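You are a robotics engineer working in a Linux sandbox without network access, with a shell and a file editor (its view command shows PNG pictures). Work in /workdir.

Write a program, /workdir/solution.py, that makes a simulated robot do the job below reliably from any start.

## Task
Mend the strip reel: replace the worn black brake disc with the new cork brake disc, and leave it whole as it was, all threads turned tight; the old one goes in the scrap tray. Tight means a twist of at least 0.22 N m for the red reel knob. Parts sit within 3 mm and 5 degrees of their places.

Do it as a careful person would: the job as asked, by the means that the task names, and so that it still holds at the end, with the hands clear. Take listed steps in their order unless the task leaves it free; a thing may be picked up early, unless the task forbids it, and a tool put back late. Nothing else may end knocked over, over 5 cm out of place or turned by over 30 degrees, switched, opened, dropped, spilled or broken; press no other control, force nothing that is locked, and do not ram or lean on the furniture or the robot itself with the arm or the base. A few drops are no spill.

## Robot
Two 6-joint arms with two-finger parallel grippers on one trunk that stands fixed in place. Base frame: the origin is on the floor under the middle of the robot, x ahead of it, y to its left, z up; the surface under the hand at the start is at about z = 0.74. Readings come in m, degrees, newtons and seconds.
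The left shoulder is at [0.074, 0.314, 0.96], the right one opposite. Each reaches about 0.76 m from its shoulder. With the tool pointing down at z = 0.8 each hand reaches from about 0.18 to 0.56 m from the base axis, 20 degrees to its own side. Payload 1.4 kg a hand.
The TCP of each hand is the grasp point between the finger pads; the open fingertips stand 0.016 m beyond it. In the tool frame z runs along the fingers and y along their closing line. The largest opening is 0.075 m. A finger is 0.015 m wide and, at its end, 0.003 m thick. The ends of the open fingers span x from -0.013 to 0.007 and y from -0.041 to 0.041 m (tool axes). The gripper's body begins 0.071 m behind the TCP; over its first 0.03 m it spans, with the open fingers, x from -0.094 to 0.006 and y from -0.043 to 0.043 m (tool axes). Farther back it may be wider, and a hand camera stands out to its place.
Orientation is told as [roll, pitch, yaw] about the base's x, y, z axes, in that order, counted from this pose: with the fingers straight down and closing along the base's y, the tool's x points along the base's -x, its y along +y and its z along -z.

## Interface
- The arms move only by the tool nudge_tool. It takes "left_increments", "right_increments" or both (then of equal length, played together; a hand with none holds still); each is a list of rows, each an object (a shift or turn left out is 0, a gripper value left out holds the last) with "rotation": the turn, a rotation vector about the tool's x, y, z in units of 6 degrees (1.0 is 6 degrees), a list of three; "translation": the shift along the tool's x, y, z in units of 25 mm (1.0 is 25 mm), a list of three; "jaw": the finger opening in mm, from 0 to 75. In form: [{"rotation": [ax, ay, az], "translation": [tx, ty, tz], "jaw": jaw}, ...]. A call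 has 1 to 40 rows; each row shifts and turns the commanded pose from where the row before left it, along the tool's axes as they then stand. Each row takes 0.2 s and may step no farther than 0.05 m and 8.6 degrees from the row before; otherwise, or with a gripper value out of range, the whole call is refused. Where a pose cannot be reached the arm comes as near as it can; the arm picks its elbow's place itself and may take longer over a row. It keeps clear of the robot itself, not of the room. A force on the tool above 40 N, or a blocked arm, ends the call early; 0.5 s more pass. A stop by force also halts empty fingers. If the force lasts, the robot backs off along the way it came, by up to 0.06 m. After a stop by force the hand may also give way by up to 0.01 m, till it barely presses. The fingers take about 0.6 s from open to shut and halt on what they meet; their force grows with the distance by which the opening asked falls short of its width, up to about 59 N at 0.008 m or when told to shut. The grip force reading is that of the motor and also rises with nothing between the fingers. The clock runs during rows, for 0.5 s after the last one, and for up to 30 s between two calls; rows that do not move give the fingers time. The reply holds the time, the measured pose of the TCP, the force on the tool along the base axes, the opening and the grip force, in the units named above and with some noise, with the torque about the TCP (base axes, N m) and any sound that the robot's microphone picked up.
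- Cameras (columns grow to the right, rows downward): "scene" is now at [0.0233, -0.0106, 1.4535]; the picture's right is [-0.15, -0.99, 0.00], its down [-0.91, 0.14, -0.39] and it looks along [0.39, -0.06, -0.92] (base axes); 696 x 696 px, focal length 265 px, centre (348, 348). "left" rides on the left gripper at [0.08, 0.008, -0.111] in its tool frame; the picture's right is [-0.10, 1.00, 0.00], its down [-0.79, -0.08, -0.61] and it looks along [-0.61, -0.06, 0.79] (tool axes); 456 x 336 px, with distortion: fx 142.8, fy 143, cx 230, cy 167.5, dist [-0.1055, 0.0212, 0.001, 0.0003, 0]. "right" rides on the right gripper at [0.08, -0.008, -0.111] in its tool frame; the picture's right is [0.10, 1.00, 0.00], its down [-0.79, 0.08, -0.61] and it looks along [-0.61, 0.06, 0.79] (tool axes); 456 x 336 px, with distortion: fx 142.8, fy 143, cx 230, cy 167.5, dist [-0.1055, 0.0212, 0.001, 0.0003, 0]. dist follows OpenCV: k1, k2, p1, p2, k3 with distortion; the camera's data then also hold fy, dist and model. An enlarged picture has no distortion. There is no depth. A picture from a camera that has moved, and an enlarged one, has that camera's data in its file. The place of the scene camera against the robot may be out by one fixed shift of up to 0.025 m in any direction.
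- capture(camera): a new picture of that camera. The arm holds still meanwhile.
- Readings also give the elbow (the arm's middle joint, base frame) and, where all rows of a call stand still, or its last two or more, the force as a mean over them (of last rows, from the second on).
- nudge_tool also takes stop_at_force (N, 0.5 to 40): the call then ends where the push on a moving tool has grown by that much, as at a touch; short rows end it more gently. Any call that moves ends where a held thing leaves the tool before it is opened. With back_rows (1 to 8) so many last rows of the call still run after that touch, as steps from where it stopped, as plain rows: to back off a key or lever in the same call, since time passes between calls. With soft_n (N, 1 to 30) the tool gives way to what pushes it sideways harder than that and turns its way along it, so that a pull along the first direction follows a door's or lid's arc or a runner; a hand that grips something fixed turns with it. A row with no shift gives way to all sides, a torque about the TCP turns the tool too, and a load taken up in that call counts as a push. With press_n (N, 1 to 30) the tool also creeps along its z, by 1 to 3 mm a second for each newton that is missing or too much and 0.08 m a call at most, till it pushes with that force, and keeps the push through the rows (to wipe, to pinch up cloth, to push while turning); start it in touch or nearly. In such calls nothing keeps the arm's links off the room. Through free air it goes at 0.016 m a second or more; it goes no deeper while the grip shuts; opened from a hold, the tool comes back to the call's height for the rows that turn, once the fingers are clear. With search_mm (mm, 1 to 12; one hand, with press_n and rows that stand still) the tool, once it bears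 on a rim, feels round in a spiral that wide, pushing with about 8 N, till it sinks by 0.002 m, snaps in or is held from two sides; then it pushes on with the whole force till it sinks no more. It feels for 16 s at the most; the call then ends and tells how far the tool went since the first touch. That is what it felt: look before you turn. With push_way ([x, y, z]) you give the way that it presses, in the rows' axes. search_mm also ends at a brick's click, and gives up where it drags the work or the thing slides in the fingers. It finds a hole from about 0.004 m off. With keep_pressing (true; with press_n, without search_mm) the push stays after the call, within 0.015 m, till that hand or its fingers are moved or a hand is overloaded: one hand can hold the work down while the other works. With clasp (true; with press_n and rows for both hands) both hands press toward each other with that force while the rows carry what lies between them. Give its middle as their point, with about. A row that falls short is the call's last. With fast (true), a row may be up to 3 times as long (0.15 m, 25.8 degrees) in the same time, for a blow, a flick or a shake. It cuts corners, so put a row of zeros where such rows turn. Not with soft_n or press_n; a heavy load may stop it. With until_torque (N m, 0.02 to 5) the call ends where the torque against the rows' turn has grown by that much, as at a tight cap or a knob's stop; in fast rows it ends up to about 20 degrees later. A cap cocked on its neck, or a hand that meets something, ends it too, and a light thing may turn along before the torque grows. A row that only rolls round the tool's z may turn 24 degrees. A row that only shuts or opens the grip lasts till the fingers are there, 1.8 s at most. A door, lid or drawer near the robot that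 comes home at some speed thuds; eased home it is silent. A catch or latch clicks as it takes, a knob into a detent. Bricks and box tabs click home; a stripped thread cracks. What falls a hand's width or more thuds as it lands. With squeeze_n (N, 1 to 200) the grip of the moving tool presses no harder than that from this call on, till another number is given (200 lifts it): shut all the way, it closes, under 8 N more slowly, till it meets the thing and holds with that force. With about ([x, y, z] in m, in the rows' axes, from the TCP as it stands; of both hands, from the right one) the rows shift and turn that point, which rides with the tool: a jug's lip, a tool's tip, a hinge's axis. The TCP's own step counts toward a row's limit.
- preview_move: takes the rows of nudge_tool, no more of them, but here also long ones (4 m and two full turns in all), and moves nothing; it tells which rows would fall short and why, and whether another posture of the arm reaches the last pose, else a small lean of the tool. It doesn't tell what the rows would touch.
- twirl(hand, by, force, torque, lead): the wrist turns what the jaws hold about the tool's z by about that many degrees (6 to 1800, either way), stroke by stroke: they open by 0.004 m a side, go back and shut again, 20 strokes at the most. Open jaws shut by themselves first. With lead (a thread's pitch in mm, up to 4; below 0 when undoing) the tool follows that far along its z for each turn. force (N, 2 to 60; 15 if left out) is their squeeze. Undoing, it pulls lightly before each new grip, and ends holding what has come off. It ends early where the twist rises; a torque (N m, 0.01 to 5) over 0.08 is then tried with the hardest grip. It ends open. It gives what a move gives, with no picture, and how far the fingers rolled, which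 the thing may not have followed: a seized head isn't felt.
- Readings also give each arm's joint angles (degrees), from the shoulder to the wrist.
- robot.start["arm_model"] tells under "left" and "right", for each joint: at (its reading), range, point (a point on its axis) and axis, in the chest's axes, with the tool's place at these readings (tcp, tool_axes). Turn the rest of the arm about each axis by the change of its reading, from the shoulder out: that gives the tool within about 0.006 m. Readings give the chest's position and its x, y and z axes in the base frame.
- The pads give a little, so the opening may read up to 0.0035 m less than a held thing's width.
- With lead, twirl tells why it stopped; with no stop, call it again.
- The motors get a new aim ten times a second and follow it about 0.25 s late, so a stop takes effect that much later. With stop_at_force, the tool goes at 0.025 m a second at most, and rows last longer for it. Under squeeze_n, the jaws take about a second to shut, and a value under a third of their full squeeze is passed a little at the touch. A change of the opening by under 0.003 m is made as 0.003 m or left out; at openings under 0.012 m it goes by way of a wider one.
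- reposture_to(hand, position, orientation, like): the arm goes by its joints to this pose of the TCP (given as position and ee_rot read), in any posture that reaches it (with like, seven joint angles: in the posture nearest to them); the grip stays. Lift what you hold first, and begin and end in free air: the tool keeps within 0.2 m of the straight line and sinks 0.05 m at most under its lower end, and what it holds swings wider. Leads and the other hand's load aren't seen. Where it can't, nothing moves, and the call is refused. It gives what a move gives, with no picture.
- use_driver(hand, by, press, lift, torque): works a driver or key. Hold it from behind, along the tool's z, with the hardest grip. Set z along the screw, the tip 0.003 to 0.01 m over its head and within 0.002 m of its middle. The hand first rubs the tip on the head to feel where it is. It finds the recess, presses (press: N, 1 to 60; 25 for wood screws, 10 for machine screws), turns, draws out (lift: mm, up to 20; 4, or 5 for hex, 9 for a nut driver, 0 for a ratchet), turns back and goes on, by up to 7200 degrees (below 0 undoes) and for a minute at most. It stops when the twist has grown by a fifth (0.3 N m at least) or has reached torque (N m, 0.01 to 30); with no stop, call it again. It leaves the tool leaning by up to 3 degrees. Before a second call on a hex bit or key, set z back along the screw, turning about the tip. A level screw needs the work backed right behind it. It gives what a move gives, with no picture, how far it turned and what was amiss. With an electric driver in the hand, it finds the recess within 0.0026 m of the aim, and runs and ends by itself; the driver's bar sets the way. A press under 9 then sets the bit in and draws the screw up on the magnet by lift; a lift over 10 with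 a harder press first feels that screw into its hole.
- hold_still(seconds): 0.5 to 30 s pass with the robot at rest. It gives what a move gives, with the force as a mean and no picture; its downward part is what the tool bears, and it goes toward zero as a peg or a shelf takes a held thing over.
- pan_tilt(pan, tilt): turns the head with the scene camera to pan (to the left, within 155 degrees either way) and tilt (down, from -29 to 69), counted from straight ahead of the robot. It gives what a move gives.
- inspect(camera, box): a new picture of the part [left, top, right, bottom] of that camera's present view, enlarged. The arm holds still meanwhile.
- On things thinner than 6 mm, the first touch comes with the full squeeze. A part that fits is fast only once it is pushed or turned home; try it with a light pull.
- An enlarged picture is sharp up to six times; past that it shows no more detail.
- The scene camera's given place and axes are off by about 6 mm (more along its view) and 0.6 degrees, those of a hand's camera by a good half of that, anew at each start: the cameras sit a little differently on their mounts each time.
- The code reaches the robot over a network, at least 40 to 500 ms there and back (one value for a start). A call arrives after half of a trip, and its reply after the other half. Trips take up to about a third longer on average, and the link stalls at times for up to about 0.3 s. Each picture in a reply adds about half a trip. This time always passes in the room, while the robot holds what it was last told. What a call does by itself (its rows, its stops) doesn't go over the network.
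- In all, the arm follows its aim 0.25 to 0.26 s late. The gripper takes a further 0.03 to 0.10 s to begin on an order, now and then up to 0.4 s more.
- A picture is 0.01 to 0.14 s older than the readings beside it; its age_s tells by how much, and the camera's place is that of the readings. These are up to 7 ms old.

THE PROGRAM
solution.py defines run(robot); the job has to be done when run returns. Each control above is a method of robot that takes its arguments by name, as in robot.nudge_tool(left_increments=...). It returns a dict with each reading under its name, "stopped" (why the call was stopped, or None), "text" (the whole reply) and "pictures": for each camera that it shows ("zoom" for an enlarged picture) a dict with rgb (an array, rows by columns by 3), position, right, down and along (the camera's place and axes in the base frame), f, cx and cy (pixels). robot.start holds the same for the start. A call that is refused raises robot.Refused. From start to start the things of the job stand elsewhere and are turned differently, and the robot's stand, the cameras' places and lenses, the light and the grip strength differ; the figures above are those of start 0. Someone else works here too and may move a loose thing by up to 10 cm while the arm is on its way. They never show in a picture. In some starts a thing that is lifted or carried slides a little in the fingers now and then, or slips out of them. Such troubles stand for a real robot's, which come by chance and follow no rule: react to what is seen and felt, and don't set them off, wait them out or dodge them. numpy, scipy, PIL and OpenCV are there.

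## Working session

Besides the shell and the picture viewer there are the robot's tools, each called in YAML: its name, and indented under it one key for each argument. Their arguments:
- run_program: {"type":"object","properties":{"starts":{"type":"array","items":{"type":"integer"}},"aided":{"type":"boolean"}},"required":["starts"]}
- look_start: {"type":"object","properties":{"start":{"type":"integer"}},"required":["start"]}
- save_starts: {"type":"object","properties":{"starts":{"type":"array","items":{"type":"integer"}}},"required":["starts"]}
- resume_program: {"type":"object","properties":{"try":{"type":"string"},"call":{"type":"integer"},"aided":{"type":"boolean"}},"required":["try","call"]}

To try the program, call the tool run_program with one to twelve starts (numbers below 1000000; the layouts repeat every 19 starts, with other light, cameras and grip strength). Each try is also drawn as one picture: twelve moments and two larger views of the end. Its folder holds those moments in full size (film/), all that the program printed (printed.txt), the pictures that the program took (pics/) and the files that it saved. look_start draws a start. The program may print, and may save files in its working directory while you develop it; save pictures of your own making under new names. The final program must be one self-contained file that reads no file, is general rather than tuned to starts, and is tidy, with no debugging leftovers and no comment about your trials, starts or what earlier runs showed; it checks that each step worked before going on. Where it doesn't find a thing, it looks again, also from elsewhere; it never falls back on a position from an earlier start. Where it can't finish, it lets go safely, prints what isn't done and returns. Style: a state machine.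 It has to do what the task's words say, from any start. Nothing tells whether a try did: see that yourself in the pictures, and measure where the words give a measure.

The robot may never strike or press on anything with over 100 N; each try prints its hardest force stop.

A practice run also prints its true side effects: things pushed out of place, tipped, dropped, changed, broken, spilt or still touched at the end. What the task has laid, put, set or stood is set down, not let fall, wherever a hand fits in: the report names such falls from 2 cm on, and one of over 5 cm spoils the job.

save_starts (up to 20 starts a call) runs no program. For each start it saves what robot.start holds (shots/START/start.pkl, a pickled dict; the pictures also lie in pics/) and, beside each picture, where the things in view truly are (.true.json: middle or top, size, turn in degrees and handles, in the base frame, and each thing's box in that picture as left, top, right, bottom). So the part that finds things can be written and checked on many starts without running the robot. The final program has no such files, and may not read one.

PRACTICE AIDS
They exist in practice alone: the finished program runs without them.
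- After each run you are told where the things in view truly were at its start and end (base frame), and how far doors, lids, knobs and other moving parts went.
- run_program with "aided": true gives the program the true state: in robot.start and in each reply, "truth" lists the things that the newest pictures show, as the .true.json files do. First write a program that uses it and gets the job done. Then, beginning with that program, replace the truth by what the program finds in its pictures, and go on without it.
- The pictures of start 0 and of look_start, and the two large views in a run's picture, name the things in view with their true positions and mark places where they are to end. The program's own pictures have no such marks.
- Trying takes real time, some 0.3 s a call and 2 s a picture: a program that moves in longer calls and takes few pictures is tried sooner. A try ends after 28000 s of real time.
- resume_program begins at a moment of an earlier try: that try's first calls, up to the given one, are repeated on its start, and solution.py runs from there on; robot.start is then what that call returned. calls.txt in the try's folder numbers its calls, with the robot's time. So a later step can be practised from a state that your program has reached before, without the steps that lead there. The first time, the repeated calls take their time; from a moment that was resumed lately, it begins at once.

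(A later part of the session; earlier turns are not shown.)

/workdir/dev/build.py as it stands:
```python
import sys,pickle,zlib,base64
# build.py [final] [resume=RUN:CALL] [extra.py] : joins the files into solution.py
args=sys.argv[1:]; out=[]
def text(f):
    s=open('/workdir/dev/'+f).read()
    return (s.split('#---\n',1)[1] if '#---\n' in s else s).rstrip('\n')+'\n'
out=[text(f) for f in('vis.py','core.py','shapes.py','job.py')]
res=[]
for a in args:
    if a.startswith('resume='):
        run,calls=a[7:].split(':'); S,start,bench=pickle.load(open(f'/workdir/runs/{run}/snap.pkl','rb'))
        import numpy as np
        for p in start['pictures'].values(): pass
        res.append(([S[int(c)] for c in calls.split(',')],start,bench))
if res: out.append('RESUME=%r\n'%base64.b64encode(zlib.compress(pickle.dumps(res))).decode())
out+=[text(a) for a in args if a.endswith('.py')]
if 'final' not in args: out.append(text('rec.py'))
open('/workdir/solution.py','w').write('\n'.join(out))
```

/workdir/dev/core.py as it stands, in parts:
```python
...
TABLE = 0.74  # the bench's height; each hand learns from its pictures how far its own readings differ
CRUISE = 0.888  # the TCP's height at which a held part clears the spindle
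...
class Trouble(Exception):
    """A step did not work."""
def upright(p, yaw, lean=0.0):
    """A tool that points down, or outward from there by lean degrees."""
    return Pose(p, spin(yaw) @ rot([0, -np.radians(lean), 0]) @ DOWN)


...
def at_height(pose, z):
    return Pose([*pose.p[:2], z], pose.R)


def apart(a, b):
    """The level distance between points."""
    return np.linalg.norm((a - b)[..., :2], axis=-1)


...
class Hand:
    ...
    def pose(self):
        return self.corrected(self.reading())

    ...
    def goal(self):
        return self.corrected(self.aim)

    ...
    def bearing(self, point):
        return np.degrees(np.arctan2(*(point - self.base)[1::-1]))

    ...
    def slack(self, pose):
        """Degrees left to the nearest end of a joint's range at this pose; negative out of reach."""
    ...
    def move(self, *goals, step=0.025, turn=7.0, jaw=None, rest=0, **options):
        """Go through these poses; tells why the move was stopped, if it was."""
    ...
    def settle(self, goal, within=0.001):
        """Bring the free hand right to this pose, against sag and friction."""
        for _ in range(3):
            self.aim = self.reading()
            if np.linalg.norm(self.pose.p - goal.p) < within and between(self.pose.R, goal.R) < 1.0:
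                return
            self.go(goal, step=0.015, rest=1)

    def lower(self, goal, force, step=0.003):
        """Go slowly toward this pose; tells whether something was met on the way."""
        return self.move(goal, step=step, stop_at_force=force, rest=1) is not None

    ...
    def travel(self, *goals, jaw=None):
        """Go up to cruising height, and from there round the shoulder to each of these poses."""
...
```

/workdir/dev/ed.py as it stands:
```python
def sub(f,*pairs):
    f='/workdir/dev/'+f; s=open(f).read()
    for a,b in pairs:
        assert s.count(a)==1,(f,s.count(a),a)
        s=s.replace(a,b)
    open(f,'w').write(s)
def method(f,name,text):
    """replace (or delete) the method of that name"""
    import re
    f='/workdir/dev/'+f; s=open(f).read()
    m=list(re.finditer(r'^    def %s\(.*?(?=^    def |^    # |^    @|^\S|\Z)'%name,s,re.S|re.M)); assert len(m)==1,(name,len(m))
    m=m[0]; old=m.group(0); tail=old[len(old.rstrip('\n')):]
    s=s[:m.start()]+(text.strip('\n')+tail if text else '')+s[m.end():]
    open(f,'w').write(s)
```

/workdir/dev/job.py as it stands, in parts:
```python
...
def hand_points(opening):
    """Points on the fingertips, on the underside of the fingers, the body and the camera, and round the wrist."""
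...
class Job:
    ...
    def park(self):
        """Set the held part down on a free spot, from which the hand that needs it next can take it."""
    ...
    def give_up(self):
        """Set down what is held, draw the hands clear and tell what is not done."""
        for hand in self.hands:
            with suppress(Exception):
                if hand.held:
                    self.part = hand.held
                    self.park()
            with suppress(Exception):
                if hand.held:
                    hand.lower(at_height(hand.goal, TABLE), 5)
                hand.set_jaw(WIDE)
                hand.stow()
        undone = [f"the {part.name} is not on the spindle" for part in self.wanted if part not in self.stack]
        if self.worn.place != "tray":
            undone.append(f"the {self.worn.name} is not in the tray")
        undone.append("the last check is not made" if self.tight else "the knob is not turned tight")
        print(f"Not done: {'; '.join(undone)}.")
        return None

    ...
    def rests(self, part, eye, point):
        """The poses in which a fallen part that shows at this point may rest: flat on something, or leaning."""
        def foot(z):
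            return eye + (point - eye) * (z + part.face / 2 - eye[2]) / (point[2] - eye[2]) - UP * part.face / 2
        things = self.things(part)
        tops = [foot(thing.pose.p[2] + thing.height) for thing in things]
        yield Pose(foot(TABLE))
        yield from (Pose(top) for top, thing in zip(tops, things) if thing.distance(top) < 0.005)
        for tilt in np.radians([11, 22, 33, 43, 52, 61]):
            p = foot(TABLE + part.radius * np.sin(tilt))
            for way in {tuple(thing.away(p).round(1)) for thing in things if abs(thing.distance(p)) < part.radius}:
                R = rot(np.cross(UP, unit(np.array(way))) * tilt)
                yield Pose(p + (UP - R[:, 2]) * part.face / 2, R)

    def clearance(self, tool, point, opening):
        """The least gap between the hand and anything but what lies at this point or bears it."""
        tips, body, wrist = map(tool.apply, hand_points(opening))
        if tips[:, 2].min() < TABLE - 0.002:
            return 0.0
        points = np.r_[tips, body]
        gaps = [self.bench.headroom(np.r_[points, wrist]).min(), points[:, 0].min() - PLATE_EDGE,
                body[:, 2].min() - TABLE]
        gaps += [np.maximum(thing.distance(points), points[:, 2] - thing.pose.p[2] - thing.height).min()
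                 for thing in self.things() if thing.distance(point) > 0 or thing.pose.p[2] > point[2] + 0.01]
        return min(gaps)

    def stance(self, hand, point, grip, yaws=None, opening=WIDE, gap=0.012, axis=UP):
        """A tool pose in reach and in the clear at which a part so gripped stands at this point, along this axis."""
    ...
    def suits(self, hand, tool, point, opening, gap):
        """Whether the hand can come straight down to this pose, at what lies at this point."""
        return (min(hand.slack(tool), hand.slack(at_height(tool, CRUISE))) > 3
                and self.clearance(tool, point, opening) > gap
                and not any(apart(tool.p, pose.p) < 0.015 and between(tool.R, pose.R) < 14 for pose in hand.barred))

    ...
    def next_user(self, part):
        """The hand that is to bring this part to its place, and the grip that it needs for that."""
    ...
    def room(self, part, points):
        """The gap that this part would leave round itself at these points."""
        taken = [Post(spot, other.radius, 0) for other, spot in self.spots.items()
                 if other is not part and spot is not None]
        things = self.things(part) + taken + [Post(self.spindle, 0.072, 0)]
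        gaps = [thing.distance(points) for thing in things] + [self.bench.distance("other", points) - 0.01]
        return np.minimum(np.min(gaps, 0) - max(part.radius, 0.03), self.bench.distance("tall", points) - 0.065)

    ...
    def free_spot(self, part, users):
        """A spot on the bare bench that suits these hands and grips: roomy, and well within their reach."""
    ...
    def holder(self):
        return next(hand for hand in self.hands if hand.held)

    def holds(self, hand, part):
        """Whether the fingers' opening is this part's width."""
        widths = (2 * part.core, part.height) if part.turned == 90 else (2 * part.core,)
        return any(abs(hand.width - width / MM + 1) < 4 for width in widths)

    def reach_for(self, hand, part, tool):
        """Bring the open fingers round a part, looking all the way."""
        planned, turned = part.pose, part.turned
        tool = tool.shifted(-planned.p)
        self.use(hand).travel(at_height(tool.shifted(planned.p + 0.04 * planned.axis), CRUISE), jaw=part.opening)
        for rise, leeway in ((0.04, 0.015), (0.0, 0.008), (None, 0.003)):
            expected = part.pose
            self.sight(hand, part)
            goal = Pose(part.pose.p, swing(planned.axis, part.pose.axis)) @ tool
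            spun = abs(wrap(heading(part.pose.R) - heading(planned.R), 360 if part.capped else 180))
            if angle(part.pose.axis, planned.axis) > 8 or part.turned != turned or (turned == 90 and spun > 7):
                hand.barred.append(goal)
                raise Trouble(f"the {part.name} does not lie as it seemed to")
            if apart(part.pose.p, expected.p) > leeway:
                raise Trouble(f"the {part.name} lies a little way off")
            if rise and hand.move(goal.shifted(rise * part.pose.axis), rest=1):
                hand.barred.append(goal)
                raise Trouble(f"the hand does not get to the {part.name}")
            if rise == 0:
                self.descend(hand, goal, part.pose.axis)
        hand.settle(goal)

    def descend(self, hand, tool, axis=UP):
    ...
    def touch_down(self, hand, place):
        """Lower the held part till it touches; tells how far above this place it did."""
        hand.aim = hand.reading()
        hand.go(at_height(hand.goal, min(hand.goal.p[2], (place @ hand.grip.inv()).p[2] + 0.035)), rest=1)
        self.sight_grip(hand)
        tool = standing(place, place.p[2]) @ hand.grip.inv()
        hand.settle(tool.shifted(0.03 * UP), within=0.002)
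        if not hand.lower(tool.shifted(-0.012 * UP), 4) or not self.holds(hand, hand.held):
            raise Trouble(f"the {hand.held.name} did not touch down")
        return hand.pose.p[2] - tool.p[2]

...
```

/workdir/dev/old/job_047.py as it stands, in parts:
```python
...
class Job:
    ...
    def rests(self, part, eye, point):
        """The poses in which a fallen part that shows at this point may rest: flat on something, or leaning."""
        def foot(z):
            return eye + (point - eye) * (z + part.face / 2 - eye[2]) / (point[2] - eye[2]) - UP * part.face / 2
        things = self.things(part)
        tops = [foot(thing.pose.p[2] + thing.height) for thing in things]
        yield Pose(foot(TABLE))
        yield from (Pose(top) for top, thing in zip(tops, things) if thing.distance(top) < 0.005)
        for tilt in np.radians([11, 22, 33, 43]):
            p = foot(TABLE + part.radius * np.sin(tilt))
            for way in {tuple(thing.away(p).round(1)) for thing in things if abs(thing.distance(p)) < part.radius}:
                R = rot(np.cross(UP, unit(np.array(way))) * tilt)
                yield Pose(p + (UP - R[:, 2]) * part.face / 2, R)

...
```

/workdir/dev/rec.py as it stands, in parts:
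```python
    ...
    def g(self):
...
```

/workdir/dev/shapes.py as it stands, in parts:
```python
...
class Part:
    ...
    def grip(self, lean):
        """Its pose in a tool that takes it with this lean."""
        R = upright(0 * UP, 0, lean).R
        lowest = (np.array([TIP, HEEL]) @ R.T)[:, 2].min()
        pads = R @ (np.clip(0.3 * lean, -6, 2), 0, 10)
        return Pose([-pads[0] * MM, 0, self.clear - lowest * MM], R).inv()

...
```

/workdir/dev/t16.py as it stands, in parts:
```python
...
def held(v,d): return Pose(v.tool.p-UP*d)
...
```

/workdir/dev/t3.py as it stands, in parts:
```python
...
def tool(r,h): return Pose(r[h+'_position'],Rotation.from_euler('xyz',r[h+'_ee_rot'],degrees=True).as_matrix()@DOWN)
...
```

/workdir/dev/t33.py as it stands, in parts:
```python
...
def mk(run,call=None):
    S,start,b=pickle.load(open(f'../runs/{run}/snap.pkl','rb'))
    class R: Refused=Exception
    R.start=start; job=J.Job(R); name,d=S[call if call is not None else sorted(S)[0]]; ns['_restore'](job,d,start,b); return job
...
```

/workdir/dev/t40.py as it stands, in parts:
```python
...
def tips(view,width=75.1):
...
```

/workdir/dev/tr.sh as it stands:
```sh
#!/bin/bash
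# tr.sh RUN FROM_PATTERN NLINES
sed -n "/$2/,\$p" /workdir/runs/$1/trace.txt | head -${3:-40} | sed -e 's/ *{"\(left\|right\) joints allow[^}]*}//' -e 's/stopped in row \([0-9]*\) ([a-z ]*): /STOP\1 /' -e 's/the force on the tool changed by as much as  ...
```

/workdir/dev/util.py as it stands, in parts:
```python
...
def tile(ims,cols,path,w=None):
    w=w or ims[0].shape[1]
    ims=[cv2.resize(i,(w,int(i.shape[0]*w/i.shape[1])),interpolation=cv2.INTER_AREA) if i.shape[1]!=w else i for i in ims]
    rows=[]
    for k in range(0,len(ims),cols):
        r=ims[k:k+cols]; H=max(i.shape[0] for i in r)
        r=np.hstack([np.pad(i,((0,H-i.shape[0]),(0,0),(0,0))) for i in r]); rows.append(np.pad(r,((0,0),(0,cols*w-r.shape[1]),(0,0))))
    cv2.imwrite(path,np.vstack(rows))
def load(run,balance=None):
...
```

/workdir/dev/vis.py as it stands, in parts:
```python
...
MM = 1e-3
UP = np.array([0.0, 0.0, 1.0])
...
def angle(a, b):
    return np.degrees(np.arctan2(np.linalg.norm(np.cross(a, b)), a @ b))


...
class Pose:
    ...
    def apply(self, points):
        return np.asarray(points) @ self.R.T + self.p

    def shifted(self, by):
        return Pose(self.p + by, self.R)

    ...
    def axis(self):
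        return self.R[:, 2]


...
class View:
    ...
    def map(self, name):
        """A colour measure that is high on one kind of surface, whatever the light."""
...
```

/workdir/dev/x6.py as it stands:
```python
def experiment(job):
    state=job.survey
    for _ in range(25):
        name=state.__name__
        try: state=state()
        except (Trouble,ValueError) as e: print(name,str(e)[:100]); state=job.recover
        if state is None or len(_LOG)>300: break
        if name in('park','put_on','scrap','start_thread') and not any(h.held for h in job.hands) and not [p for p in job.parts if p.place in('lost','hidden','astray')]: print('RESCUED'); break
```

resume_program:
  try: "042_start9"
  call: 494

```text
start 9: the program ran to its end; ended at 1120 s after 89 calls; force stops 0; side effects: reel knob is still touched; picture: runs/050_start9/film.png
truly, at the start (base frame, m): new cork brake disc middle [0.358, -0.157, 0.745], turned -4.0 degrees; brass coil reel middle [0.377, 0.13, 0.799], turned -90.0 degrees; black star keeper middle [0.377, 0.13, 0.806], turned -90.0 degrees; yellow brake spring middle [0.377, 0.13, 0.828], turned -90.0 degrees; red reel knob middle [0.377, 0.13, 0.848], turned -90.0 degrees; scrap tray top [0.344, -0.035, 0.744], turned -27.0 degrees; scrap tray middle [0.344, -0.035, 0.752], turned -27.0 degrees; strip reel leaflet middle [0.605, 0.212, 0.873], turned -81.0 degrees
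truly, at the end (base frame, m): brass coil reel middle [0.377, 0.131, 0.799], turned -80.0 degrees; black star keeper middle [0.377, 0.13, 0.806], turned -90.0 degrees; yellow brake spring middle [0.377, 0.13, 0.828], turned -136.0 degrees; red reel knob middle [0.332, 0.26, 0.761], turned 86.0 degrees; worn black brake disc middle [0.338, -0.036, 0.749], turned 96.0 degrees; scrap tray top [0.344, -0.035, 0.744], turned -27.0 degrees; white plug middle [0.201, -0.542, 0.747], turned 0.0 degrees; yellow plug middle [0.285, -0.542, 0.747], turned 0.0 degrees; strip reel leaflet middle [0.605, 0.212, 0.873], turned -81.0 degrees; scrap tray middle [0.344, -0.035, 0.752], turned -27.0 degrees
stand_up the fingers met something on their way down
stand_up the fingers met something on their way down
stand_up the fingers met something on their way down
stand_up the fingers met something on their way down
stand_up the hand does not get to the red reel knob
park the red reel knob did not touch down
park the red reel knob did not touch down
calls 89 t 1120 cpu 11
```

```bash
cd /workdir/dev; ./tr.sh 050_start9 '== stand_up' 200 150 | grep -v "^== recover" | cut -c1-130 | awk 'NR<16'; echo ...; ./tr.sh 050_start9 'does not get' 200 150 | grep -v "^== recover" | cut -c1-130 | head -40
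```

```text
== stand_up knob call 37 t1017
 #38 t1024 l n10 p [222.2 268.8 887.7] yaw 0.1 F [-0.8, 0.4, 0.2] Tz -0.04 w 55.8 0.1 
 fit v22 knob [215.8 262.8 756.8] d [-2.8 -5.1 16.8] tilt [-0. -0.] yaw -0 TURNED 180 
 #40 t1026 l n5 p [218.5 263.6 803. ] yaw 0.1 F [-0.7, 0.8, 0.2] Tz 0.0 w 55.8 0.1 
 fit v23 knob [216.6 263.3 754.5] d [ 0.6 1.3 14.5] tilt [0. 0.] yaw 0 TURNED 180 
 #42 t1028 l n2 p [219.3 262.2 793.3] yaw -0.0 F [0.3, -0.4, 0.6] Tz 0.01 w 55.8 0.0 
 #43 t1031 l n8 sf6 p [217.6 262. 768.2] yaw -0.0 F [-0.7, -1.0, -0.4] Tz 0.0 w 55.8 0.1 STOP8 force
!! the fingers met something on their way down
== stand_up knob call 43 t1031
 #44 t1034 l n10 p [218.9 264. 887.2] yaw 19.6 F [0.6, 0.5, 0.5] Tz 0.02 w 55.8 0.1 
 fit v24 knob [217.1 260.9 756.5] d [ 0.1 -1.9 16.5] tilt [-0. 0.] yaw 0 TURNED 180 
 #46 t1036 l n5 p [219.7 262.8 803.2] yaw 19.6 F [0.1, 1.0, 0.3] Tz -0.03 w 55.8 0.0 
 fit v25 knob [216.4 262. 754. ] d [-1.2 1.5 14. ] tilt [-0. 0.] yaw 0 TURNED 180 
 #48 t1038 l n2 p [218.2 261.3 792.7] yaw 20.1 F [-0.6, 0.9, 0.7] Tz -0.05 w 55.8 0.0 
 #49 t1039 l n2 p [218.8 262.1 792.7] yaw 20.0 F [-0.2, 0.7, -0.7] Tz 0.03 w 55.8 0.0 
...
!! the hand does not get to the red reel knob
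== stand_up knob call 65 t1068
 #66 t1075 l n25 p [218.5 269.3 887.4] yaw 79.7 F [0.4, 0.2, -0.8] Tz 0.01 w 55.8 0.1 
 fit v31 knob [219.7 256. 753.5] d [ 2.8 -11.1 13.5] tilt [-0. -0.] yaw 0 TURNED 180 
 #68 t1077 l n5 p [221. 258.7 802.7] yaw 79.6 F [0.7, -0.6, 0.4] Tz -0.03 w 55.8 0.1 
 fit v32 knob [217.2 257.5 750.9] d [-2.9 1.8 10.9] tilt [-0. -0.] yaw -0 TURNED 180 
 #70 t1079 l n2 p [218.5 258.8 794.2] yaw 79.9 F [-0.1, -1.3, 0.8] Tz -0.03 w 55.8 0.0 
 #71 t1080 l n2 p [218.2 259.3 792.9] yaw 80.0 F [0.3, -0.2, 1.3] Tz 0.04 w 55.8 0.1 
 #72 t1082 l n7 sf6 p [218.4 260. 765.1] yaw 80.2 F [-0.7, 0.4, -1.4] Tz -0.02 w 55.8 0.0 STOP7 force
 #73 t1084 l n2 p [218. 259.2 764.5] yaw 80.1 F [0.6, 2.7, 4.5] Tz 0.1 w 55.8 0.1 
 #74 t1085 l n2 p [218.1 258.9 764.5] yaw 79.8 F [0.0, 5.2, 5.7] Tz 0.13 w 55.8 0.0 
 #75 t1086 l n2 p [217.8 258.6 764.3] yaw 80.1 F [-1.2, 6.4, 9.4] Tz 0.19 w 55.4 0.0 
 fit v33 knob [215.4 258.4 749.2] d [-2.1 0.6 9.2] tilt [0. 0.] yaw -0 TURNED 180 
 #77 t1090 l n2 p [217.8 259.5 763.2] yaw 80.3 F [1.5, 2.0, 5.3] Tz 0.05 w 55.8 0.3 
 #78 t1091 l n2 p [217.5 259.7 763.4] yaw 80.3 F [2.5, -0.2, 4.6] Tz 0.01 w 56.1 0.9 
 #79 t1092 l n2 p [217. 260.2 763.4] yaw 80.3 F [1.0, -0.8, 2.4] Tz 0.0 w 56.1 0.8 
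 #80 t1094 l n2 {'squeeze_n': 30} p [218.1 260.3 763.3] yaw 80.0 F [0.8, -0.8, 3.8] Tz 0.0 w 37.3 26.6 
 #81 t1098 l n17 p [213.9 262.1 881.1] yaw 79.0 F [-0.7, 0.7, -0.9] Tz 0.02 w 37.3 26.4 
== park knob call 81 t1098
 #82 t1103 l n18 p [329.5 269.1 888.4] yaw -16.6 F [1.0, -0.5, -0.8] Tz -0.04 w 37.3 26.8 
 #83 t1105 l n5 p [330. 268. 800.5] yaw -16.8 F [-0.2, -0.2, 0.6] Tz -0.06 w 37.3 26.6 
 #84 t1106 l n2 p [330.5 270.4 794.7] yaw -16.5 F [-0.1, 0.0, 0.2] Tz 0.02 w 37.3 26.4 
 #85 t1110 l n15 sf4 p [329.6 268.4 753.7] yaw -16.8 F [-0.2, 1.1, 0.8] Tz 0.03 w 37.3 26.4 
!! the red reel knob did not touch down
== park knob call 85 t1110
 #86 t1113 l n9 p [331.6 270. 887.6] yaw -16.7 F [-1.0, -0.6, -0.6] Tz 0.02 w 37.3 26.7 
 #87 t1115 l n5 p [330.6 269.9 800.5] yaw -16.7 F [0.0, 0.3, 0.2] Tz 0.02 w 37.3 26.6 
 #88 t1116 l n2 p [331.5 269.9 794.5] yaw -17.0 F [1.3, -0.8, 1.2] Tz 0.0 w 37.3 25.8 
 #89 t1120 l n15 sf4 p [330. 268.6 752.2] yaw -17.1 F [-0.6, 0.3, 2.0] Tz 0.04 w 37.3 27.2 
!! the red reel knob did not touch down
```

```bash
cd /workdir/dev; grep -h "DROP knob" ../runs/*/printed.txt | awk '$NF>100' | sort | uniq -c; grep -h "knob.*TURNED 180" ../runs/036*/trace.txt | cut -c1-120 | head -8
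```

```text
      1 DROP knob in r=21 -> d 203 z 754 tilt 168
      1 DROP knob out r=14 -> d 217 z 754 tilt 167
      1 DROP knob out r=45 -> d 135 z 750 tilt 180
   fit v21 knob [224.6 352.1 739.7] d [-0.3  0.3 -0.3] tilt [-0.  0.] yaw -0 TURNED 180 
   fit v22 knob [221.5 352.5 746.8] d [-3.   0.4  6.8] tilt [ 0. -0.] yaw -0 TURNED 180 
   fit v23 knob [222.2 353.1 744.5] d [0.7 0.7 4.5] tilt [ 0. -0.] yaw -0 TURNED 180 
   fit v24 knob [223.3 352.3 743.3] d [ 1.  -0.7  3.3] tilt [-0. -0.] yaw -0 TURNED 180 
```

```bash
cd /workdir/dev; cp old/job_047.py job.py; python3 - <<'E'
from ed import *
sub('job.py',("np.radians([11, 22, 33, 43])","np.radians([11, 22, 33, 43, 52, 61])"),
('''            if rise == 0:
                self.descend(hand, goal, part.pose.axis)
        hand.settle(goal)
''','''            if rise == 0:
                short = self.descend(hand, goal, part.pose.axis, 0.008 if turned else 0.003)
        hand.settle(goal.shifted(short * part.pose.axis))
'''),
('''        if not hand.lower(tool.shifted(-0.012 * UP), 4) or not self.holds(hand, hand.held):
''','''        beyond = 0.025 if hand.unseen else 0.012
        if not hand.lower(tool.shifted(-beyond * UP), 4) or not self.holds(hand, hand.held):
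'''))
method('job.py','descend','''
    def descend(self, hand, tool, axis=UP, leeway=0.003):
        """Bring the open fingers down round a part, along its axis; tells how far short of this pose they stay."""
        rise = CRUISE - 0.01 - tool.p[2] if hand.pose.p[2] > CRUISE - 0.02 else 0.03
        hand.settle(tool.shifted(rise * axis))
        short = (hand.pose.p - tool.p) @ axis if hand.lower(tool, 6, step=0.005) else 0.0
        if short > leeway:
            hand.barred.append(tool)
            raise Trouble("the fingers met something on their way down")
        short = short if short > 0.003 else 0.0
        hand.settle(tool.shifted(short * axis))
        return short
''')
E
python3 build.py resume=042_start9:494 x6.py
```

```text
(no output)
```

resume_program:
  try: "042_start9"
  call: 494

```text
start 9: the program ran to its end; ended at 1177 s after 102 calls; force stops 0; side effects: none; picture: runs/051_start9/film.png
truly, at the start (base frame, m): new cork brake disc middle [0.358, -0.157, 0.745], turned -4.0 degrees; brass coil reel middle [0.377, 0.13, 0.799], turned -90.0 degrees; black star keeper middle [0.377, 0.13, 0.806], turned -90.0 degrees; yellow brake spring middle [0.377, 0.13, 0.828], turned -90.0 degrees; red reel knob middle [0.377, 0.13, 0.848], turned -90.0 degrees; scrap tray top [0.344, -0.035, 0.744], turned -27.0 degrees; scrap tray middle [0.344, -0.035, 0.752], turned -27.0 degrees; strip reel leaflet middle [0.605, 0.212, 0.873], turned -81.0 degrees
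truly, at the end (base frame, m): brass coil reel middle [0.377, 0.131, 0.799], turned -80.0 degrees; black star keeper middle [0.377, 0.13, 0.806], turned -90.0 degrees; yellow brake spring middle [0.377, 0.13, 0.828], turned -136.0 degrees; red reel knob middle [0.333, 0.256, 0.75], turned -19.0 degrees; worn black brake disc middle [0.338, -0.036, 0.749], turned 96.0 degrees; scrap tray top [0.344, -0.035, 0.744], turned -27.0 degrees; white plug middle [0.201, -0.542, 0.747], turned 0.0 degrees; yellow plug middle [0.285, -0.542, 0.747], turned 0.0 degrees; strip reel leaflet middle [0.605, 0.212, 0.873], turned -81.0 degrees; scrap tray middle [0.344, -0.035, 0.752], turned -27.0 degrees
pick_up the red reel knob does not lie as it seemed to
stand_up the red reel knob does not lie as it seemed to
stand_up the red reel knob does not lie as it seemed to
pick_up the red reel knob does not lie as it seemed to
RESCUED
calls 102 t 1176 cpu 41
```

```bash
cd /workdir/dev; for f in vis core shapes job; do cp $f.py old/${f}_051.py; done; python3 build.py x5.py
```

```text
(no output)
```

run_program:
  starts: [12,13,15,16,17,18]
  aided: true

```text
start 12: the program ran to its end; ended at 3678 s after 1102 calls; force stops 1, the hardest at 40 N; side effects: none; picture: runs/052_start12/film.png
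truly, at the start (base frame, m): new cork brake disc middle [0.423, 0.061, 0.745], turned 81.0 degrees; brass coil reel middle [0.377, 0.18, 0.799], turned -90.0 degrees; black star keeper middle [0.377, 0.18, 0.806], turned -90.0 degrees; yellow brake spring middle [0.377, 0.18, 0.828], turned -90.0 degrees; red reel knob middle [0.377, 0.18, 0.848], turned -90.0 degrees; scrap tray top [0.266, 0.038, 0.744], turned -80.0 degrees; scrap tray middle [0.266, 0.038, 0.752], turned -80.0 degrees; strip reel leaflet middle [0.62, 0.229, 0.873], turned -98.0 degrees
truly, at the end (base frame, m): new cork brake disc middle [0.401, 0.049, 0.745], turned -168.0 degrees; brass coil reel middle [0.374, 0.536, 0.752], turned -99.0 degrees; black star keeper middle [0.374, 0.36, 0.752], turned -35.0 degrees; yellow brake spring middle [0.334, 0.563, 0.758], turned -159.0 degrees; red reel knob middle [0.271, 0.269, 0.75], turned 41.0 degrees; worn black brake disc middle [0.268, 0.039, 0.749], turned -96.0 degrees; scrap tray top [0.266, 0.038, 0.744], turned -80.0 degrees; white plug middle [0.201, -0.492, 0.747], turned 0.0 degrees; yellow plug middle [0.285, -0.492, 0.747], turned 0.0 degrees
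DROP knob out r=9 -> d 144 z 750 tilt 0
DROP keeper out r=22 -> d 117 z 781 tilt 28
DROP reel out r=22 -> d 126 z 759 tilt 5
DROP disc in r=84 -> d 38 z 768 tilt 39
DROP reel in r=114 -> d 91 z 776 tilt 21
pick_up: the yellow brake spring lies a little way off
DROP spring in r=29 -> d 52 z 805 tilt 90
seek: the yellow brake spring is nowhere in sight
take_off: the fingers met something on their way down
seek: the left hand was stopped on its way: out of reach
seek: the left hand was stopped on its way: stopped in row 4 (left hand): the force on the tool passed its lim
CAPPED
calls 1102 t 3662 cpu 2351

start 13: the program ran to its end; ended at 915 s after 387 calls; force stops 0; side effects: none; picture: runs/052_start13/film.png
truly, at the start (base frame, m): new cork brake disc middle [0.269, -0.107, 0.745], turned 46.0 degrees; brass coil reel middle [0.427, 0.08, 0.799], turned -90.0 degrees; black star keeper middle [0.427, 0.08, 0.806], turned -90.0 degrees; red reel knob middle [0.427, 0.08, 0.848], turned -90.0 degrees; scrap tray top [0.463, -0.127, 0.744], turned -146.0 degrees; scrap tray middle [0.463, -0.127, 0.752], turned -146.0 degrees
truly, at the end (base frame, m): new cork brake disc middle [0.269, -0.107, 0.745], turned 46.0 degrees; brass coil reel middle [0.437, 0.133, 0.802], turned -61.0 degrees; black star keeper middle [0.449, 0.414, 0.752], turned -42.0 degrees; yellow brake spring middle [0.505, 0.191, 0.75], turned -73.0 degrees; red reel knob middle [0.31, 0.148, 0.75], turned -3.0 degrees; worn black brake disc middle [0.427, 0.08, 0.781], turned -90.0 degrees; scrap tray top [0.463, -0.127, 0.744], turned -146.0 degrees; white plug middle [0.251, -0.592, 0.747], turned 1.0 degrees; yellow plug middle [0.335, -0.592, 0.747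], turned 1.0 degrees
DROP reel out r=55 -> d 57 z 802 tilt 54
seek: the brass coil reel is nowhere in sight
take_off: the fingers met something on their way down
take_off: the worn black brake disc does not show on its seat
seek: the worn black brake disc is nowhere in sight
Not done: the new cork brake disc is not on the spindle; the brass coil reel is not on the spindle; the black 
calls 387 t 915 cpu 232

start 15: the program ran to its end; ended at 1233 s after 673 calls; force stops 0; side effects: none; picture: runs/052_start15/film.png
truly, at the start (base frame, m): new cork brake disc middle [0.447, 0.088, 0.745], turned -144.0 degrees; brass coil reel middle [0.477, 0.23, 0.799], turned -90.0 degrees; black star keeper middle [0.477, 0.23, 0.806], turned -90.0 degrees; yellow brake spring middle [0.477, 0.23, 0.828], turned -90.0 degrees; red reel knob middle [0.477, 0.23, 0.848], turned -90.0 degrees; scrap tray top [0.382, -0.145, 0.744], turned -96.0 degrees; scrap tray middle [0.382, -0.145, 0.752], turned -96.0 degrees
truly, at the end (base frame, m): brass coil reel middle [0.477, 0.23, 0.799], turned -69.0 degrees; black star keeper middle [0.477, 0.229, 0.806], turned -90.0 degrees; yellow brake spring middle [0.478, 0.23, 0.828], turned 103.0 degrees; red reel knob middle [0.477, 0.23, 0.848], turned 165.0 degrees; worn black brake disc middle [0.383, -0.144, 0.749], turned 143.0 degrees; scrap tray top [0.382, -0.145, 0.744], turned -96.0 degrees; white plug middle [0.301, -0.442, 0.747], turned 0.0 degrees; yellow plug middle [0.385, -0.442, 0.747], turned 0.0 degrees
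DROP spring out r=58 -> d 95 z 750 tilt 0
DROP keeper out r=89 -> d 119 z 778 tilt 24
DROP reel out r=39 -> d 61 z 797 tilt 46
pick_up: the brass coil reel lies a little way off
DROP disc out r=61 -> d 86 z 750 tilt 11
DROP disc in r=81 -> d 74 z 753 tilt 19
DROP reel in r=75 -> d 78 z 779 tilt 23
DROP keeper in r=58 -> d 86 z 789 tilt 40
DROP spring in r=24 -> d 3 z 828 tilt 0
Done: the cork disc is in, the knob is tight and the worn disc lies in the tray.
calls 673 t 1233 cpu 106

start 16: the program ran to its end; ended at 1293 s after 645 calls; force stops 0; side effects: none; picture: runs/052_start16/film.png
truly, at the start (base frame, m): new cork brake disc middle [0.319, 0.135, 0.745], turned -147.0 degrees; brass coil reel middle [0.477, 0.18, 0.799], turned -90.0 degrees; black star keeper middle [0.477, 0.18, 0.806], turned -90.0 degrees; red reel knob middle [0.477, 0.18, 0.848], turned -90.0 degrees; scrap tray top [0.498, -0.01, 0.744], turned 33.0 degrees; scrap tray middle [0.498, -0.01, 0.752], turned 33.0 degrees
truly, at the end (base frame, m): brass coil reel middle [0.477, 0.179, 0.799], turned -82.0 degrees; black star keeper middle [0.477, 0.18, 0.806], turned -152.0 degrees; yellow brake spring middle [0.477, 0.18, 0.828], turned -84.0 degrees; red reel knob middle [0.477, 0.18, 0.848], turned -103.0 degrees; worn black brake disc middle [0.499, -0.01, 0.749], turned -160.0 degrees; scrap tray top [0.498, -0.01, 0.744], turned 34.0 degrees; white plug middle [0.301, -0.492, 0.747], turned 1.0 degrees; yellow plug middle [0.385, -0.492, 0.747], turned 1.0 degrees
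DROP reel out r=43 -> d 50 z 799 tilt 49
DROP disc out r=69 -> d 105 z 745 tilt 0
DROP keeper in r=84 -> d 90 z 786 tilt 35
DROP knob in r=24 -> d 106 z 759 tilt 84
stand_up: the red reel knob does not lie as it seemed to
pick_up: the red reel knob does not lie as it seemed to
Done: the cork disc is in, the knob is tight and the worn disc lies in the tray.
calls 645 t 1293 cpu 114

start 17: the program ran to its end; ended at 727 s after 350 calls; force stops 0; side effects: reel brake worn was dropped, not set down; picture: runs/052_start17/film.png
truly, at the start (base frame, m): new cork brake disc middle [0.198, -0.147, 0.745], turned 6.0 degrees; brass coil reel middle [0.377, 0.08, 0.799], turned -90.0 degrees; black star keeper middle [0.377, 0.08, 0.806], turned -90.0 degrees; yellow brake spring middle [0.377, 0.08, 0.828], turned -90.0 degrees; red reel knob middle [0.377, 0.08, 0.848], turned -90.0 degrees; scrap tray top [0.408, -0.077, 0.744], turned 124.0 degrees; scrap tray middle [0.408, -0.077, 0.752], turned 124.0 degrees
truly, at the end (base frame, m): new cork brake disc middle [0.198, -0.147, 0.745], turned 6.0 degrees; brass coil reel middle [0.312, 0.244, 0.752], turned -70.0 degrees; black star keeper middle [0.474, 0.302, 0.752], turned -57.0 degrees; yellow brake spring middle [0.356, 0.375, 0.75], turned -41.0 degrees; red reel knob middle [0.452, 0.188, 0.75], turned -32.0 degrees; worn black brake disc middle [0.391, 0.014, 0.765], turned -135.0 degrees; scrap tray top [0.408, -0.077, 0.744], turned 124.0 degrees; white plug middle [0.201, -0.592, 0.747], turned 0.0 degrees; yellow plug middle [0.285, -0.592, 0.747], turned 0.0 degrees
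park: the left hand was stopped on its way: stopped in row 10 (left hand): the held thing left the tool; the c
stand_up: the red reel knob does not lie as it seemed to
pick_up: the red reel knob does not lie as it seemed to
DROP reel out r=66 -> d 108 z 759 tilt 6
DROP disc out r=52 -> d 62 z 765 tilt 14
pick_up: the worn black brake disc does not lie as it seemed to
park: there is no free spot for the worn black brake disc
Not done: the new cork brake disc is not on the spindle; the brass coil reel is not on the spindle; the black 
calls 350 t 727 cpu 310

start 18: the program ran to its end; ended at 681 s after 276 calls; force stops 3, the hardest at 40 N; side effects: reel brake worn was dropped, not set down; picture: runs/052_start18/film.png
truly, at the start (base frame, m): new cork brake disc middle [0.378, -0.027, 0.745], turned 42.0 degrees; brass coil reel middle [0.427, 0.23, 0.799], turned -90.0 degrees; black star keeper middle [0.427, 0.23, 0.806], turned -90.0 degrees; yellow brake spring middle [0.427, 0.23, 0.828], turned -90.0 degrees; red reel knob middle [0.427, 0.23, 0.848], turned -90.0 degrees; scrap tray top [0.341, 0.108, 0.744], turned 163.0 degrees; yellow plug middle [0.335, -0.442, 0.747], turned 1.0 degrees; white plug middle [0.251, -0.442, 0.747], turned 1.0 degrees; scrap tray middle [0.341, 0.108, 0.752], turned 163.0 degrees
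truly, at the end (base frame, m): new cork brake disc middle [0.378, -0.027, 0.745], turned 42.0 degrees; brass coil reel middle [0.362, 0.401, 0.752], turned -62.0 degrees; black star keeper middle [0.375, 0.581, 0.752], turned -80.0 degrees; yellow brake spring middle [0.481, 0.354, 0.75], turned -72.0 degrees; red reel knob middle [0.302, 0.279, 0.75], turned 5.0 degrees; worn black brake disc middle [0.368, 0.13, 0.761], turned -125.0 degrees; scrap tray top [0.341, 0.108, 0.744], turned 163.0 degrees; white plug middle [0.251, -0.442, 0.747], turned 1.0 degrees; yellow plug middle [0.335, -0.442, 0.747], turned 1.0 degrees
DROP keeper out r=23 -> d 83 z 788 tilt 38
DROP reel out r=92 -> d 88 z 760 tilt 7
DROP disc out r=82 -> d 97 z 765 tilt 55
pick_up: the hand does not get to the worn black brake disc
park: there is no free spot for the worn black brake disc
Not done: the new cork brake disc is not on the spindle; the brass coil reel is not on the spindle; the black 
calls 276 t 681 cpu 264
```

```bash
cd /workdir/dev; ./tr.sh 052_start18 'DROP disc' 200 160 | grep -v "^== recover" | uniq -w 22 | awk '!/no free spot|== park/ || c++<2' | head -48
```

```text
DROP disc out r=82 -> d 97 z 765 tilt 55
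 #238 t552 l n2 p [350.9 129. 890.1] yaw -30.7 F [-0.8, 0.4, 0.3] Tz -0.05 w 0.0 28.2 
!! the left hand was stopped on its way: dropped
 #239 t554 l n2 p [350.8 128.9 890.2] yaw -30.7 F [0.2, 0.2, -0.4] Tz 0.01 w 75.0 0.0 
== seek disc call 239 t554
 #240 t555 l n3 p [351.5 128.4 904.4] yaw -30.7 F [0.3, -0.3, -0.5] Tz 0.01 w 75.0 0.1 
 fit v44 disc NONE true [378. 156. 759.5] -123.0 55
 fit v45 disc [378.8 163. 758.9] d [-4.1 3.4 18.9] tilt [12.6 45. ] yaw 10 true [378. 156. 759.5] -123.0 55
== pick_up disc call 243 t555
 #244 t576 l n17 p [392.7 212.1 889.2] yaw -109.8 F [0.0, -0.3, -0.1] Tz -0.03 w 72.1 0.0 
 fit v46 disc [381.7 150.6 763.1] d [ 2.9 -12.4 4.1] tilt [12.8 45.1] yaw 10 true [378. 156. 759.5] -123.0 55
 #246 t579 l n5 p [395.2 200.1 803.3] yaw -110.0 F [-0.3, -0.1, 0.5] Tz -0.04 w 72.1 0.1 STOP5 the force on the tool passed its limit at 40 N (the readings are 
!! the hand does not get to the worn black brake disc
== pick_up disc call 246 t579
 #247 t583 l n9 p [395.3 196.7 888.2] yaw -99.7 F [-1.2, -0.1, 0.9] Tz -0.03 w 72.1 0.0 {'stops so far': '1, the hardest at 40 N'}
 fit v47 disc [385. 151.1 766.3] d [3.3 0.5 3.3] tilt [12.7 45.2] yaw 10 true [378. 156. 759.5] -123.0 55
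 #249 t586 l n5 p [397.8 196.8 814.6] yaw -99.3 F [1.1, 0.1, 0.2] Tz -0.02 w 72.1 0.0 STOP5 the force on the tool passed its limit at 40 N (the readings are fro
!! the hand does not get to the worn black brake disc
== pick_up disc call 249 t586
 #250 t591 l n7 p [398.2 199.1 888. ] yaw -93.5 F [-0.8, 0.2, -0.1] Tz 0.01 w 72.1 0.1 {'stops so far': '2, the hardest at 40 N'}
 fit v48 disc [381.8 151.6 765.5] d [-3.2 0.5 -0.8] tilt [12.7 45.6] yaw 10 true [378. 156. 759.5] -123.0 55
 #252 t594 l n5 p [393.3 200.7 811.8] yaw -93.5 F [-0.8, -0.1, 0.4] Tz -0.04 w 72.1 0.0 STOP5 the force on the tool passed its limit at 40 N (the readings are f
!! the hand does not get to the worn black brake disc
== pick_up disc call 252 t594
 #253 t601 l n11 p [395.5 201. 887.8] yaw -105.1 F [1.3, -0.3, -0.5] Tz -0.02 w 72.1 0.1 {'stops so far': '3, the hardest at 40 N'}
 fit v49 disc [379.3 155.3 761.1] d [-2.5 3.7 -4.4] tilt [13.4 45.6] yaw 12 true [378. 156. 759.5] -123.0 55
 #255 t604 l n5 p [393.7 205.6 797.2] yaw -105.9 F [-0.6, -1.0, 1.4] Tz 0.04 w 72.1 0.0 {'stops so far': '3, the hardest at 40 N'}
 fit v50 disc [380.4 156.5 761.5] d [1. 1.1 0.4] tilt [13.5 45.5] yaw 12 true [378. 156. 759.5] -123.0 55
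 #257 t606 l n2 p [392.9 199.1 789.9] yaw -106.0 F [-0.4, -0.2, -0.2] Tz -0.01 w 72.1 0.0 {'stops so far': '3, the hardest at 40 N'}
 #258 t607 l n2 p [392.8 197.6 790.4] yaw -105.7 F [0.6, 0.0, -1.0] Tz 0.01 w 72.1 0.1 {'stops so far': '3, the hardest at 40 N'}
 #259 t610 l n7 sf6 p [386.8 173.9 775.9] yaw -105.7 F [1.0, -0.8, -0.2] Tz 0.03 w 72.1 0.0 {'stops so far': '3, the hardest at 40 N'}
 #260 t611 l n2 p [385.5 174.2 774.1] yaw -105.8 F [-0.5, 0.5, 1.0] Tz 0.01 w 72.1 0.1 {'stops so far': '3, the hardest at 40 N'}
 fit v51 disc NONE true [378. 156. 759.5] -123.0 55
 fit v52 disc NONE true [378. 156. 759.5] -123.0 55
 fit v52 disc [379.7 157. 760.9] d [ 2. -16. -0.7] tilt [13.5 45.4] yaw 12 true [378. 156. 759.5] -123.0 55
 fit v53 disc NONE true [378. 156. 759.5] -123.0 55
 #264 t616 l n7 p [385.4 173.3 887.1] yaw -105.8 F [-0.2, 0.2, 0.1] Tz 0.0 w 72.1 0.1 {'stops so far': '3, the hardest at 40 N'}
 fit v54 disc [378.7 154.9 760. ] d [ 1.1 -2.7 -1.6] tilt [13.5 45.2] yaw 12 true [378. 156. 759.5] -123.0 55
 fit v55 disc [378.8 155.1 760.4] d [0.1 0.2 0.4] tilt [14. 45.7] yaw 13 true [378. 156. 759.5] -123.0 55
 #267 t621 l n9 p [383.6 174.1 774.6] yaw -105.7 F [0.8, -0.4, 0.8] Tz -0.01 w 72.1 0.0 {'stops so far': '3, the hardest at 40 N'}
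 #268 t622 l n2 p [384.3 172.5 772.4] yaw -106.1 F [-1.2, 1.0, -0.1] Tz -0.01 w 72.1 0.1 {'stops so far': '3, the hardest at 40 N'}
 #269 t624 l n2 {'squeeze_n': 30} p [383.7 172.3 772.1] yaw -106.3 F [-1.0, -0.2, 0.1] Tz 0.0 w 51.7 26.2 {'stops so far': '3, the hardest at 40 N'}
 #270 t628 l n16 p [383.8 173.4 886.2] yaw -106.2 F [0.0, -0.3, -0.5] Tz 0.01 w 51.7 25.8 {'stops so far': '3, the hardest at 40 N'}
 fit v56 disc [379.5 160.3 875. ] d [0.6 3.6 0.7] tilt [14.2 45.4] yaw 13 true [378. 157. 873.5] -133.0 55
 #272 t632 l n10 p [379.4 157.9 888.6] yaw -105.9 F [-0.4, 1.2, 0.3] Tz 0.01 w 51.7 25.7 {'stops so far': '3, the hardest at 40 N'}
== park disc call 272 t632
!! there is no free spot for the worn black brake disc
== give_up disc call 272 t632
```

```bash
cd /workdir/dev; cat t33.py | head -20; grep "== park disc" ../runs/052_start17/trace.txt | head -1; cat > t41.py <<'E'
from t33 import mk
from job import *
import time,sys
for run,call in (('052_start18',272),('052_start17',int(sys.argv[1]))):
    job=mk(run,call); hand=job.holder(); part=hand.held; g=hand.grip
    print(run,hand.side,'grip p',(g.p/MM).round(1),'axis',g.axis.round(2),'angle',angle(g.axis,-UP).round(0))
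    pts=job.bench.grid[::6,::6].reshape(-1,3); room=job.room(part,pts); reach=apart(pts,hand.base)
    ok=pts[(room>0.013)&(reach<0.62)&(pts[:,0]>0.2)]
    t=time.time(); u=job.next_user(part)
    a=[bool(job.stance(hand,p,g)) for p in ok]; b=[bool(job.stance(u[0],p,u[1])) for p in ok]
    print(len(ok),sum(a),sum(b),sum(np.array(a)&b),u[0].side,'t',time.time()-t)
    print(np.c_[ok[a][:,:2],apart(ok[a],hand.base)].round(2).tolist()[:30])
    for gap in (0.003,-1): print(gap,sum(bool(job.stance(hand,p,g,gap=gap)) for p in ok), bool(job.stance(hand,job.tray.pose.p,g,gap=gap)))
E
python3 t41.py $(grep "== park disc" ../runs/052_start17/trace.txt | head -1 | awk '{print $5}')
```

```text
from util import *
import job as J, importlib.util, types
src=open('rec.py').read(); ns=dict(J.__dict__)
exec(src[src.index('def _restore'):src.index('def _wrap')],ns)
def mk(run,call=None):
    S,start,b=pickle.load(open(f'../runs/{run}/snap.pkl','rb'))
    class R: Refused=Exception
    R.start=start; job=J.Job(R); name,d=S[call if call is not None else sorted(S)[0]]; ns['_restore'](job,d,start,b); return job
if __name__=='__main__':
  for run in sorted(glob.glob('../runs/024_start*')+glob.glob('../runs/015_start*')):
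    run=run.split('/')[-1]; job=mk(run); out=[]
    def f(t): return 'None' if t is None else '%4.0f/%2.0f c%.0f'%(J.heading(t.R),J.angle(t.axis,-J.UP),1e3*job.bench.headroom(np.concatenate([t.apply(x) for x in J.hand_points(75)])).min())
    h,g=job.next_user(job.worn); out.append('tray '+h.side[0]+f(job.stance(h,job.tray.pose.p,g)))
    t=job.taker(job.cork); out.append('cork '+t[0].side[0]+f(t[1]))
    for p in job.stack[1:]: p.place='hand'
    out.append('spindle '+f(job.spindle_stance(job.worn.grip(0),job.worn.seat))); out.append(str(np.round(job.stroke())))
    print(run,int(run.split('start')[1])%19,*out,sep='  ')
== park disc call 346 t678
052_start18 left grip p [-8.4 -0.  15.9] axis [ 0.52 -0.   -0.85] angle 31.0
139 0 42 0 left t 13.503464937210083
[]
0.003 0 False
-1 78 True
052_start17 left grip p [-3.2 -0.  14.8] axis [ 0.21  0.   -0.98] angle 12.0
95 0 65 0 left t 8.032559156417847
[]
0.003 0 False
-1 71 True
```

```bash
cd /workdir/dev; python3 - <<'E'
from ed import *
sub('job.py',
('''        tips, body, wrist = map(tool.apply, hand_points(opening))
        if tips[:, 2].min() < TABLE - 0.002:
            return 0.0
''','''        tips, body, wrist = map(tool.apply, hand_points(opening))
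'''),
('''        return (min(hand.slack(tool), hand.slack(at_height(tool, CRUISE))) > 3
''','''        lowest = tool.apply(hand_points(opening)[0])[:, 2].min()
        return ((hand.held or lowest > TABLE - 0.002) and min(hand.slack(tool), hand.slack(at_height(tool, CRUISE))) > 3
'''),
("if rise and hand.move(goal.shifted(rise * part.pose.axis), rest=1):","if rise and hand.lower(goal.shifted(rise * part.pose.axis), 10, step=0.005):"),
('''                    self.park()
''','''                    self.park()
            with suppress(Exception):
                if hand.held:
                    spot = self.free_spot(hand.held, [(hand, hand.held.grip(0))])
                    hand.travel(upright([*spot[:2], CRUISE], hand.bearing(spot)))
'''))
E
grep -n -B4 -A1 "passed its limit" ../runs/052_start12/trace.txt | cut -c1-110 | head -12; grep -n -B3 "out of reach$" ../runs/052_start12/trace.txt | cut -c1-110 | head -5; ./tr.sh 052_start12 'DROP spring' 12 110 | tail -8; ./tr.sh 052_start13 'DROP reel' 14 110 | tail -10
```

```text
958-   fit v508 spring NONE  true [334. 563. 748.] -159.0 90
959-   fit v509 spring NONE  true [334. 563. 748.] -159.0 90
960-   fit v510 spring NONE  true [334. 563. 748.] -159.0 90
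961-   fit v511 spring NONE  true [334. 563. 748.] -159.0 90
962:   #1010 t3346 l n18  p [531.6 606.1 895.9] yaw -38.3 F [0.1, -0.1, -0.6] Tz 0.01 w 74.9 0.1 stopped in ro
963:!! the left hand was stopped on its way: stopped in row 4 (left hand): the force on the tool passed its li
964-== recover spring call 1010 t3346
755-   fit v334 spring NONE  true [334. 563. 748.] -159.0 90
756-   fit v335 spring NONE  true [334. 563. 748.] -159.0 90
757-   #764 t2358 l n15  p [497.4 618.7 909.7] yaw -25.0 F [-5.0, -2.4, -3.9] Tz 0.03 w 74.6 0.2  {'left hand 
758:!! the left hand was stopped on its way: out of reach
--
 #459 t819 l n2 p [367.3 179.2 889.2] yaw 37.2 F [0.3, -0.4, 1.3] Tz 0.0 w 74.9 0.0 
== seek spring call 459 t819
 #460 t824 l n12 p [372.1 176. 888.7] yaw -21.5 F [-0.3, 0.0, 0.9] Tz -0.01 w 41.0 0.0 
 spindle v128 [-0.5 0.1 47.1]
 fit v129 spring NONE true [396. 221. 795.] 125.0 90
 #463 t828 l n16 p [368.6 177.8 887. ] yaw -111.7 F [0.8, 0.1, -0.7] Tz 0.02 w 41.0 0.2 
 spindle v130 [-0.1 0.2 47.5]
 fit v131 spring NONE true [396. 221. 795.] 125.0 90
 #182 t398 l n2 p [405.2 197.8 892.6] yaw -16.5 F [-0.5, 0.0, -0.2] Tz -0.03 w 74.9 0.0 
== seek reel call 182 t398
 #183 t399 l n3 p [403.3 197.8 905. ] yaw -16.4 F [0.6, -0.1, 0.6] Tz 0.0 w 74.9 0.0 
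 fit v27 reel NONE true [431. 133. 789.5] -76.0 54
 #186 t403 l n6 p [494.6 196.3 906.7] yaw -13.6 F [-3.7, 0.7, -1.0] Tz -0.03 w 74.9 0.0 
 fit v29 reel NONE true [431. 133. 789.5] -76.0 54
 fit v30 reel NONE true [431. 133. 789.5] -76.0 54
 #190 t408 l n8 p [359. 275.3 907.9] yaw -4.7 F [1.0, -0.5, 0.1] Tz 0.0 w 74.9 0.1 
 fit v32 reel NONE true [431. 133. 789.5] -76.0 54
 #193 t415 l n21 p [220.8 498.9 978.6] yaw 30.4 F [-0.4, -0.5, -0.2] Tz 0.04 w 74.9 0.1 
```

```bash
cd /workdir/dev; cat > t42.py <<'E'
from util import *
import job as J
def grab(run,idx,w=420):
    log,vs=pickle.load(open(f'/workdir/runs/{run}/log.pkl','rb'))
    return [cv2.resize(im:=cv2.imdecode(vs[i]['jpg'],1)[...,::-1],(w,int(w*im.shape[0]/im.shape[1]))) for i in idx]
tile(grab('052_start12',(130,136,510))+grab('052_start13',(27,)),4,'../v/a.png')
E
python3 t42.py; sed -n '962p' ../runs/052_start12/trace.txt | cut -c90-330; awk 'NR<962 && /^   #/' ../runs/052_start12/trace.txt | tail -2 | cut -c1-80; grep -c "== seek" ../runs/052_start12/trace.txt
```

```text
0.1 stopped in row 4 (left hand): the force on the tool passed its limit at 40 N (the readings are from after the stop); the commanded pose is now the mea {'stops so far': '1, the hardest at 40 N'}
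   #998 t3296 l n20  p [395.7 564.1 905.7] yaw 38.5 F [-1.6, -1.4, 0.3] Tz -0.03
   #1004 t3323 l n15  p [539.4 596.3 920.4] yaw -47.1 F [-2.6, -1.2, -2.4] Tz 0.
13
```

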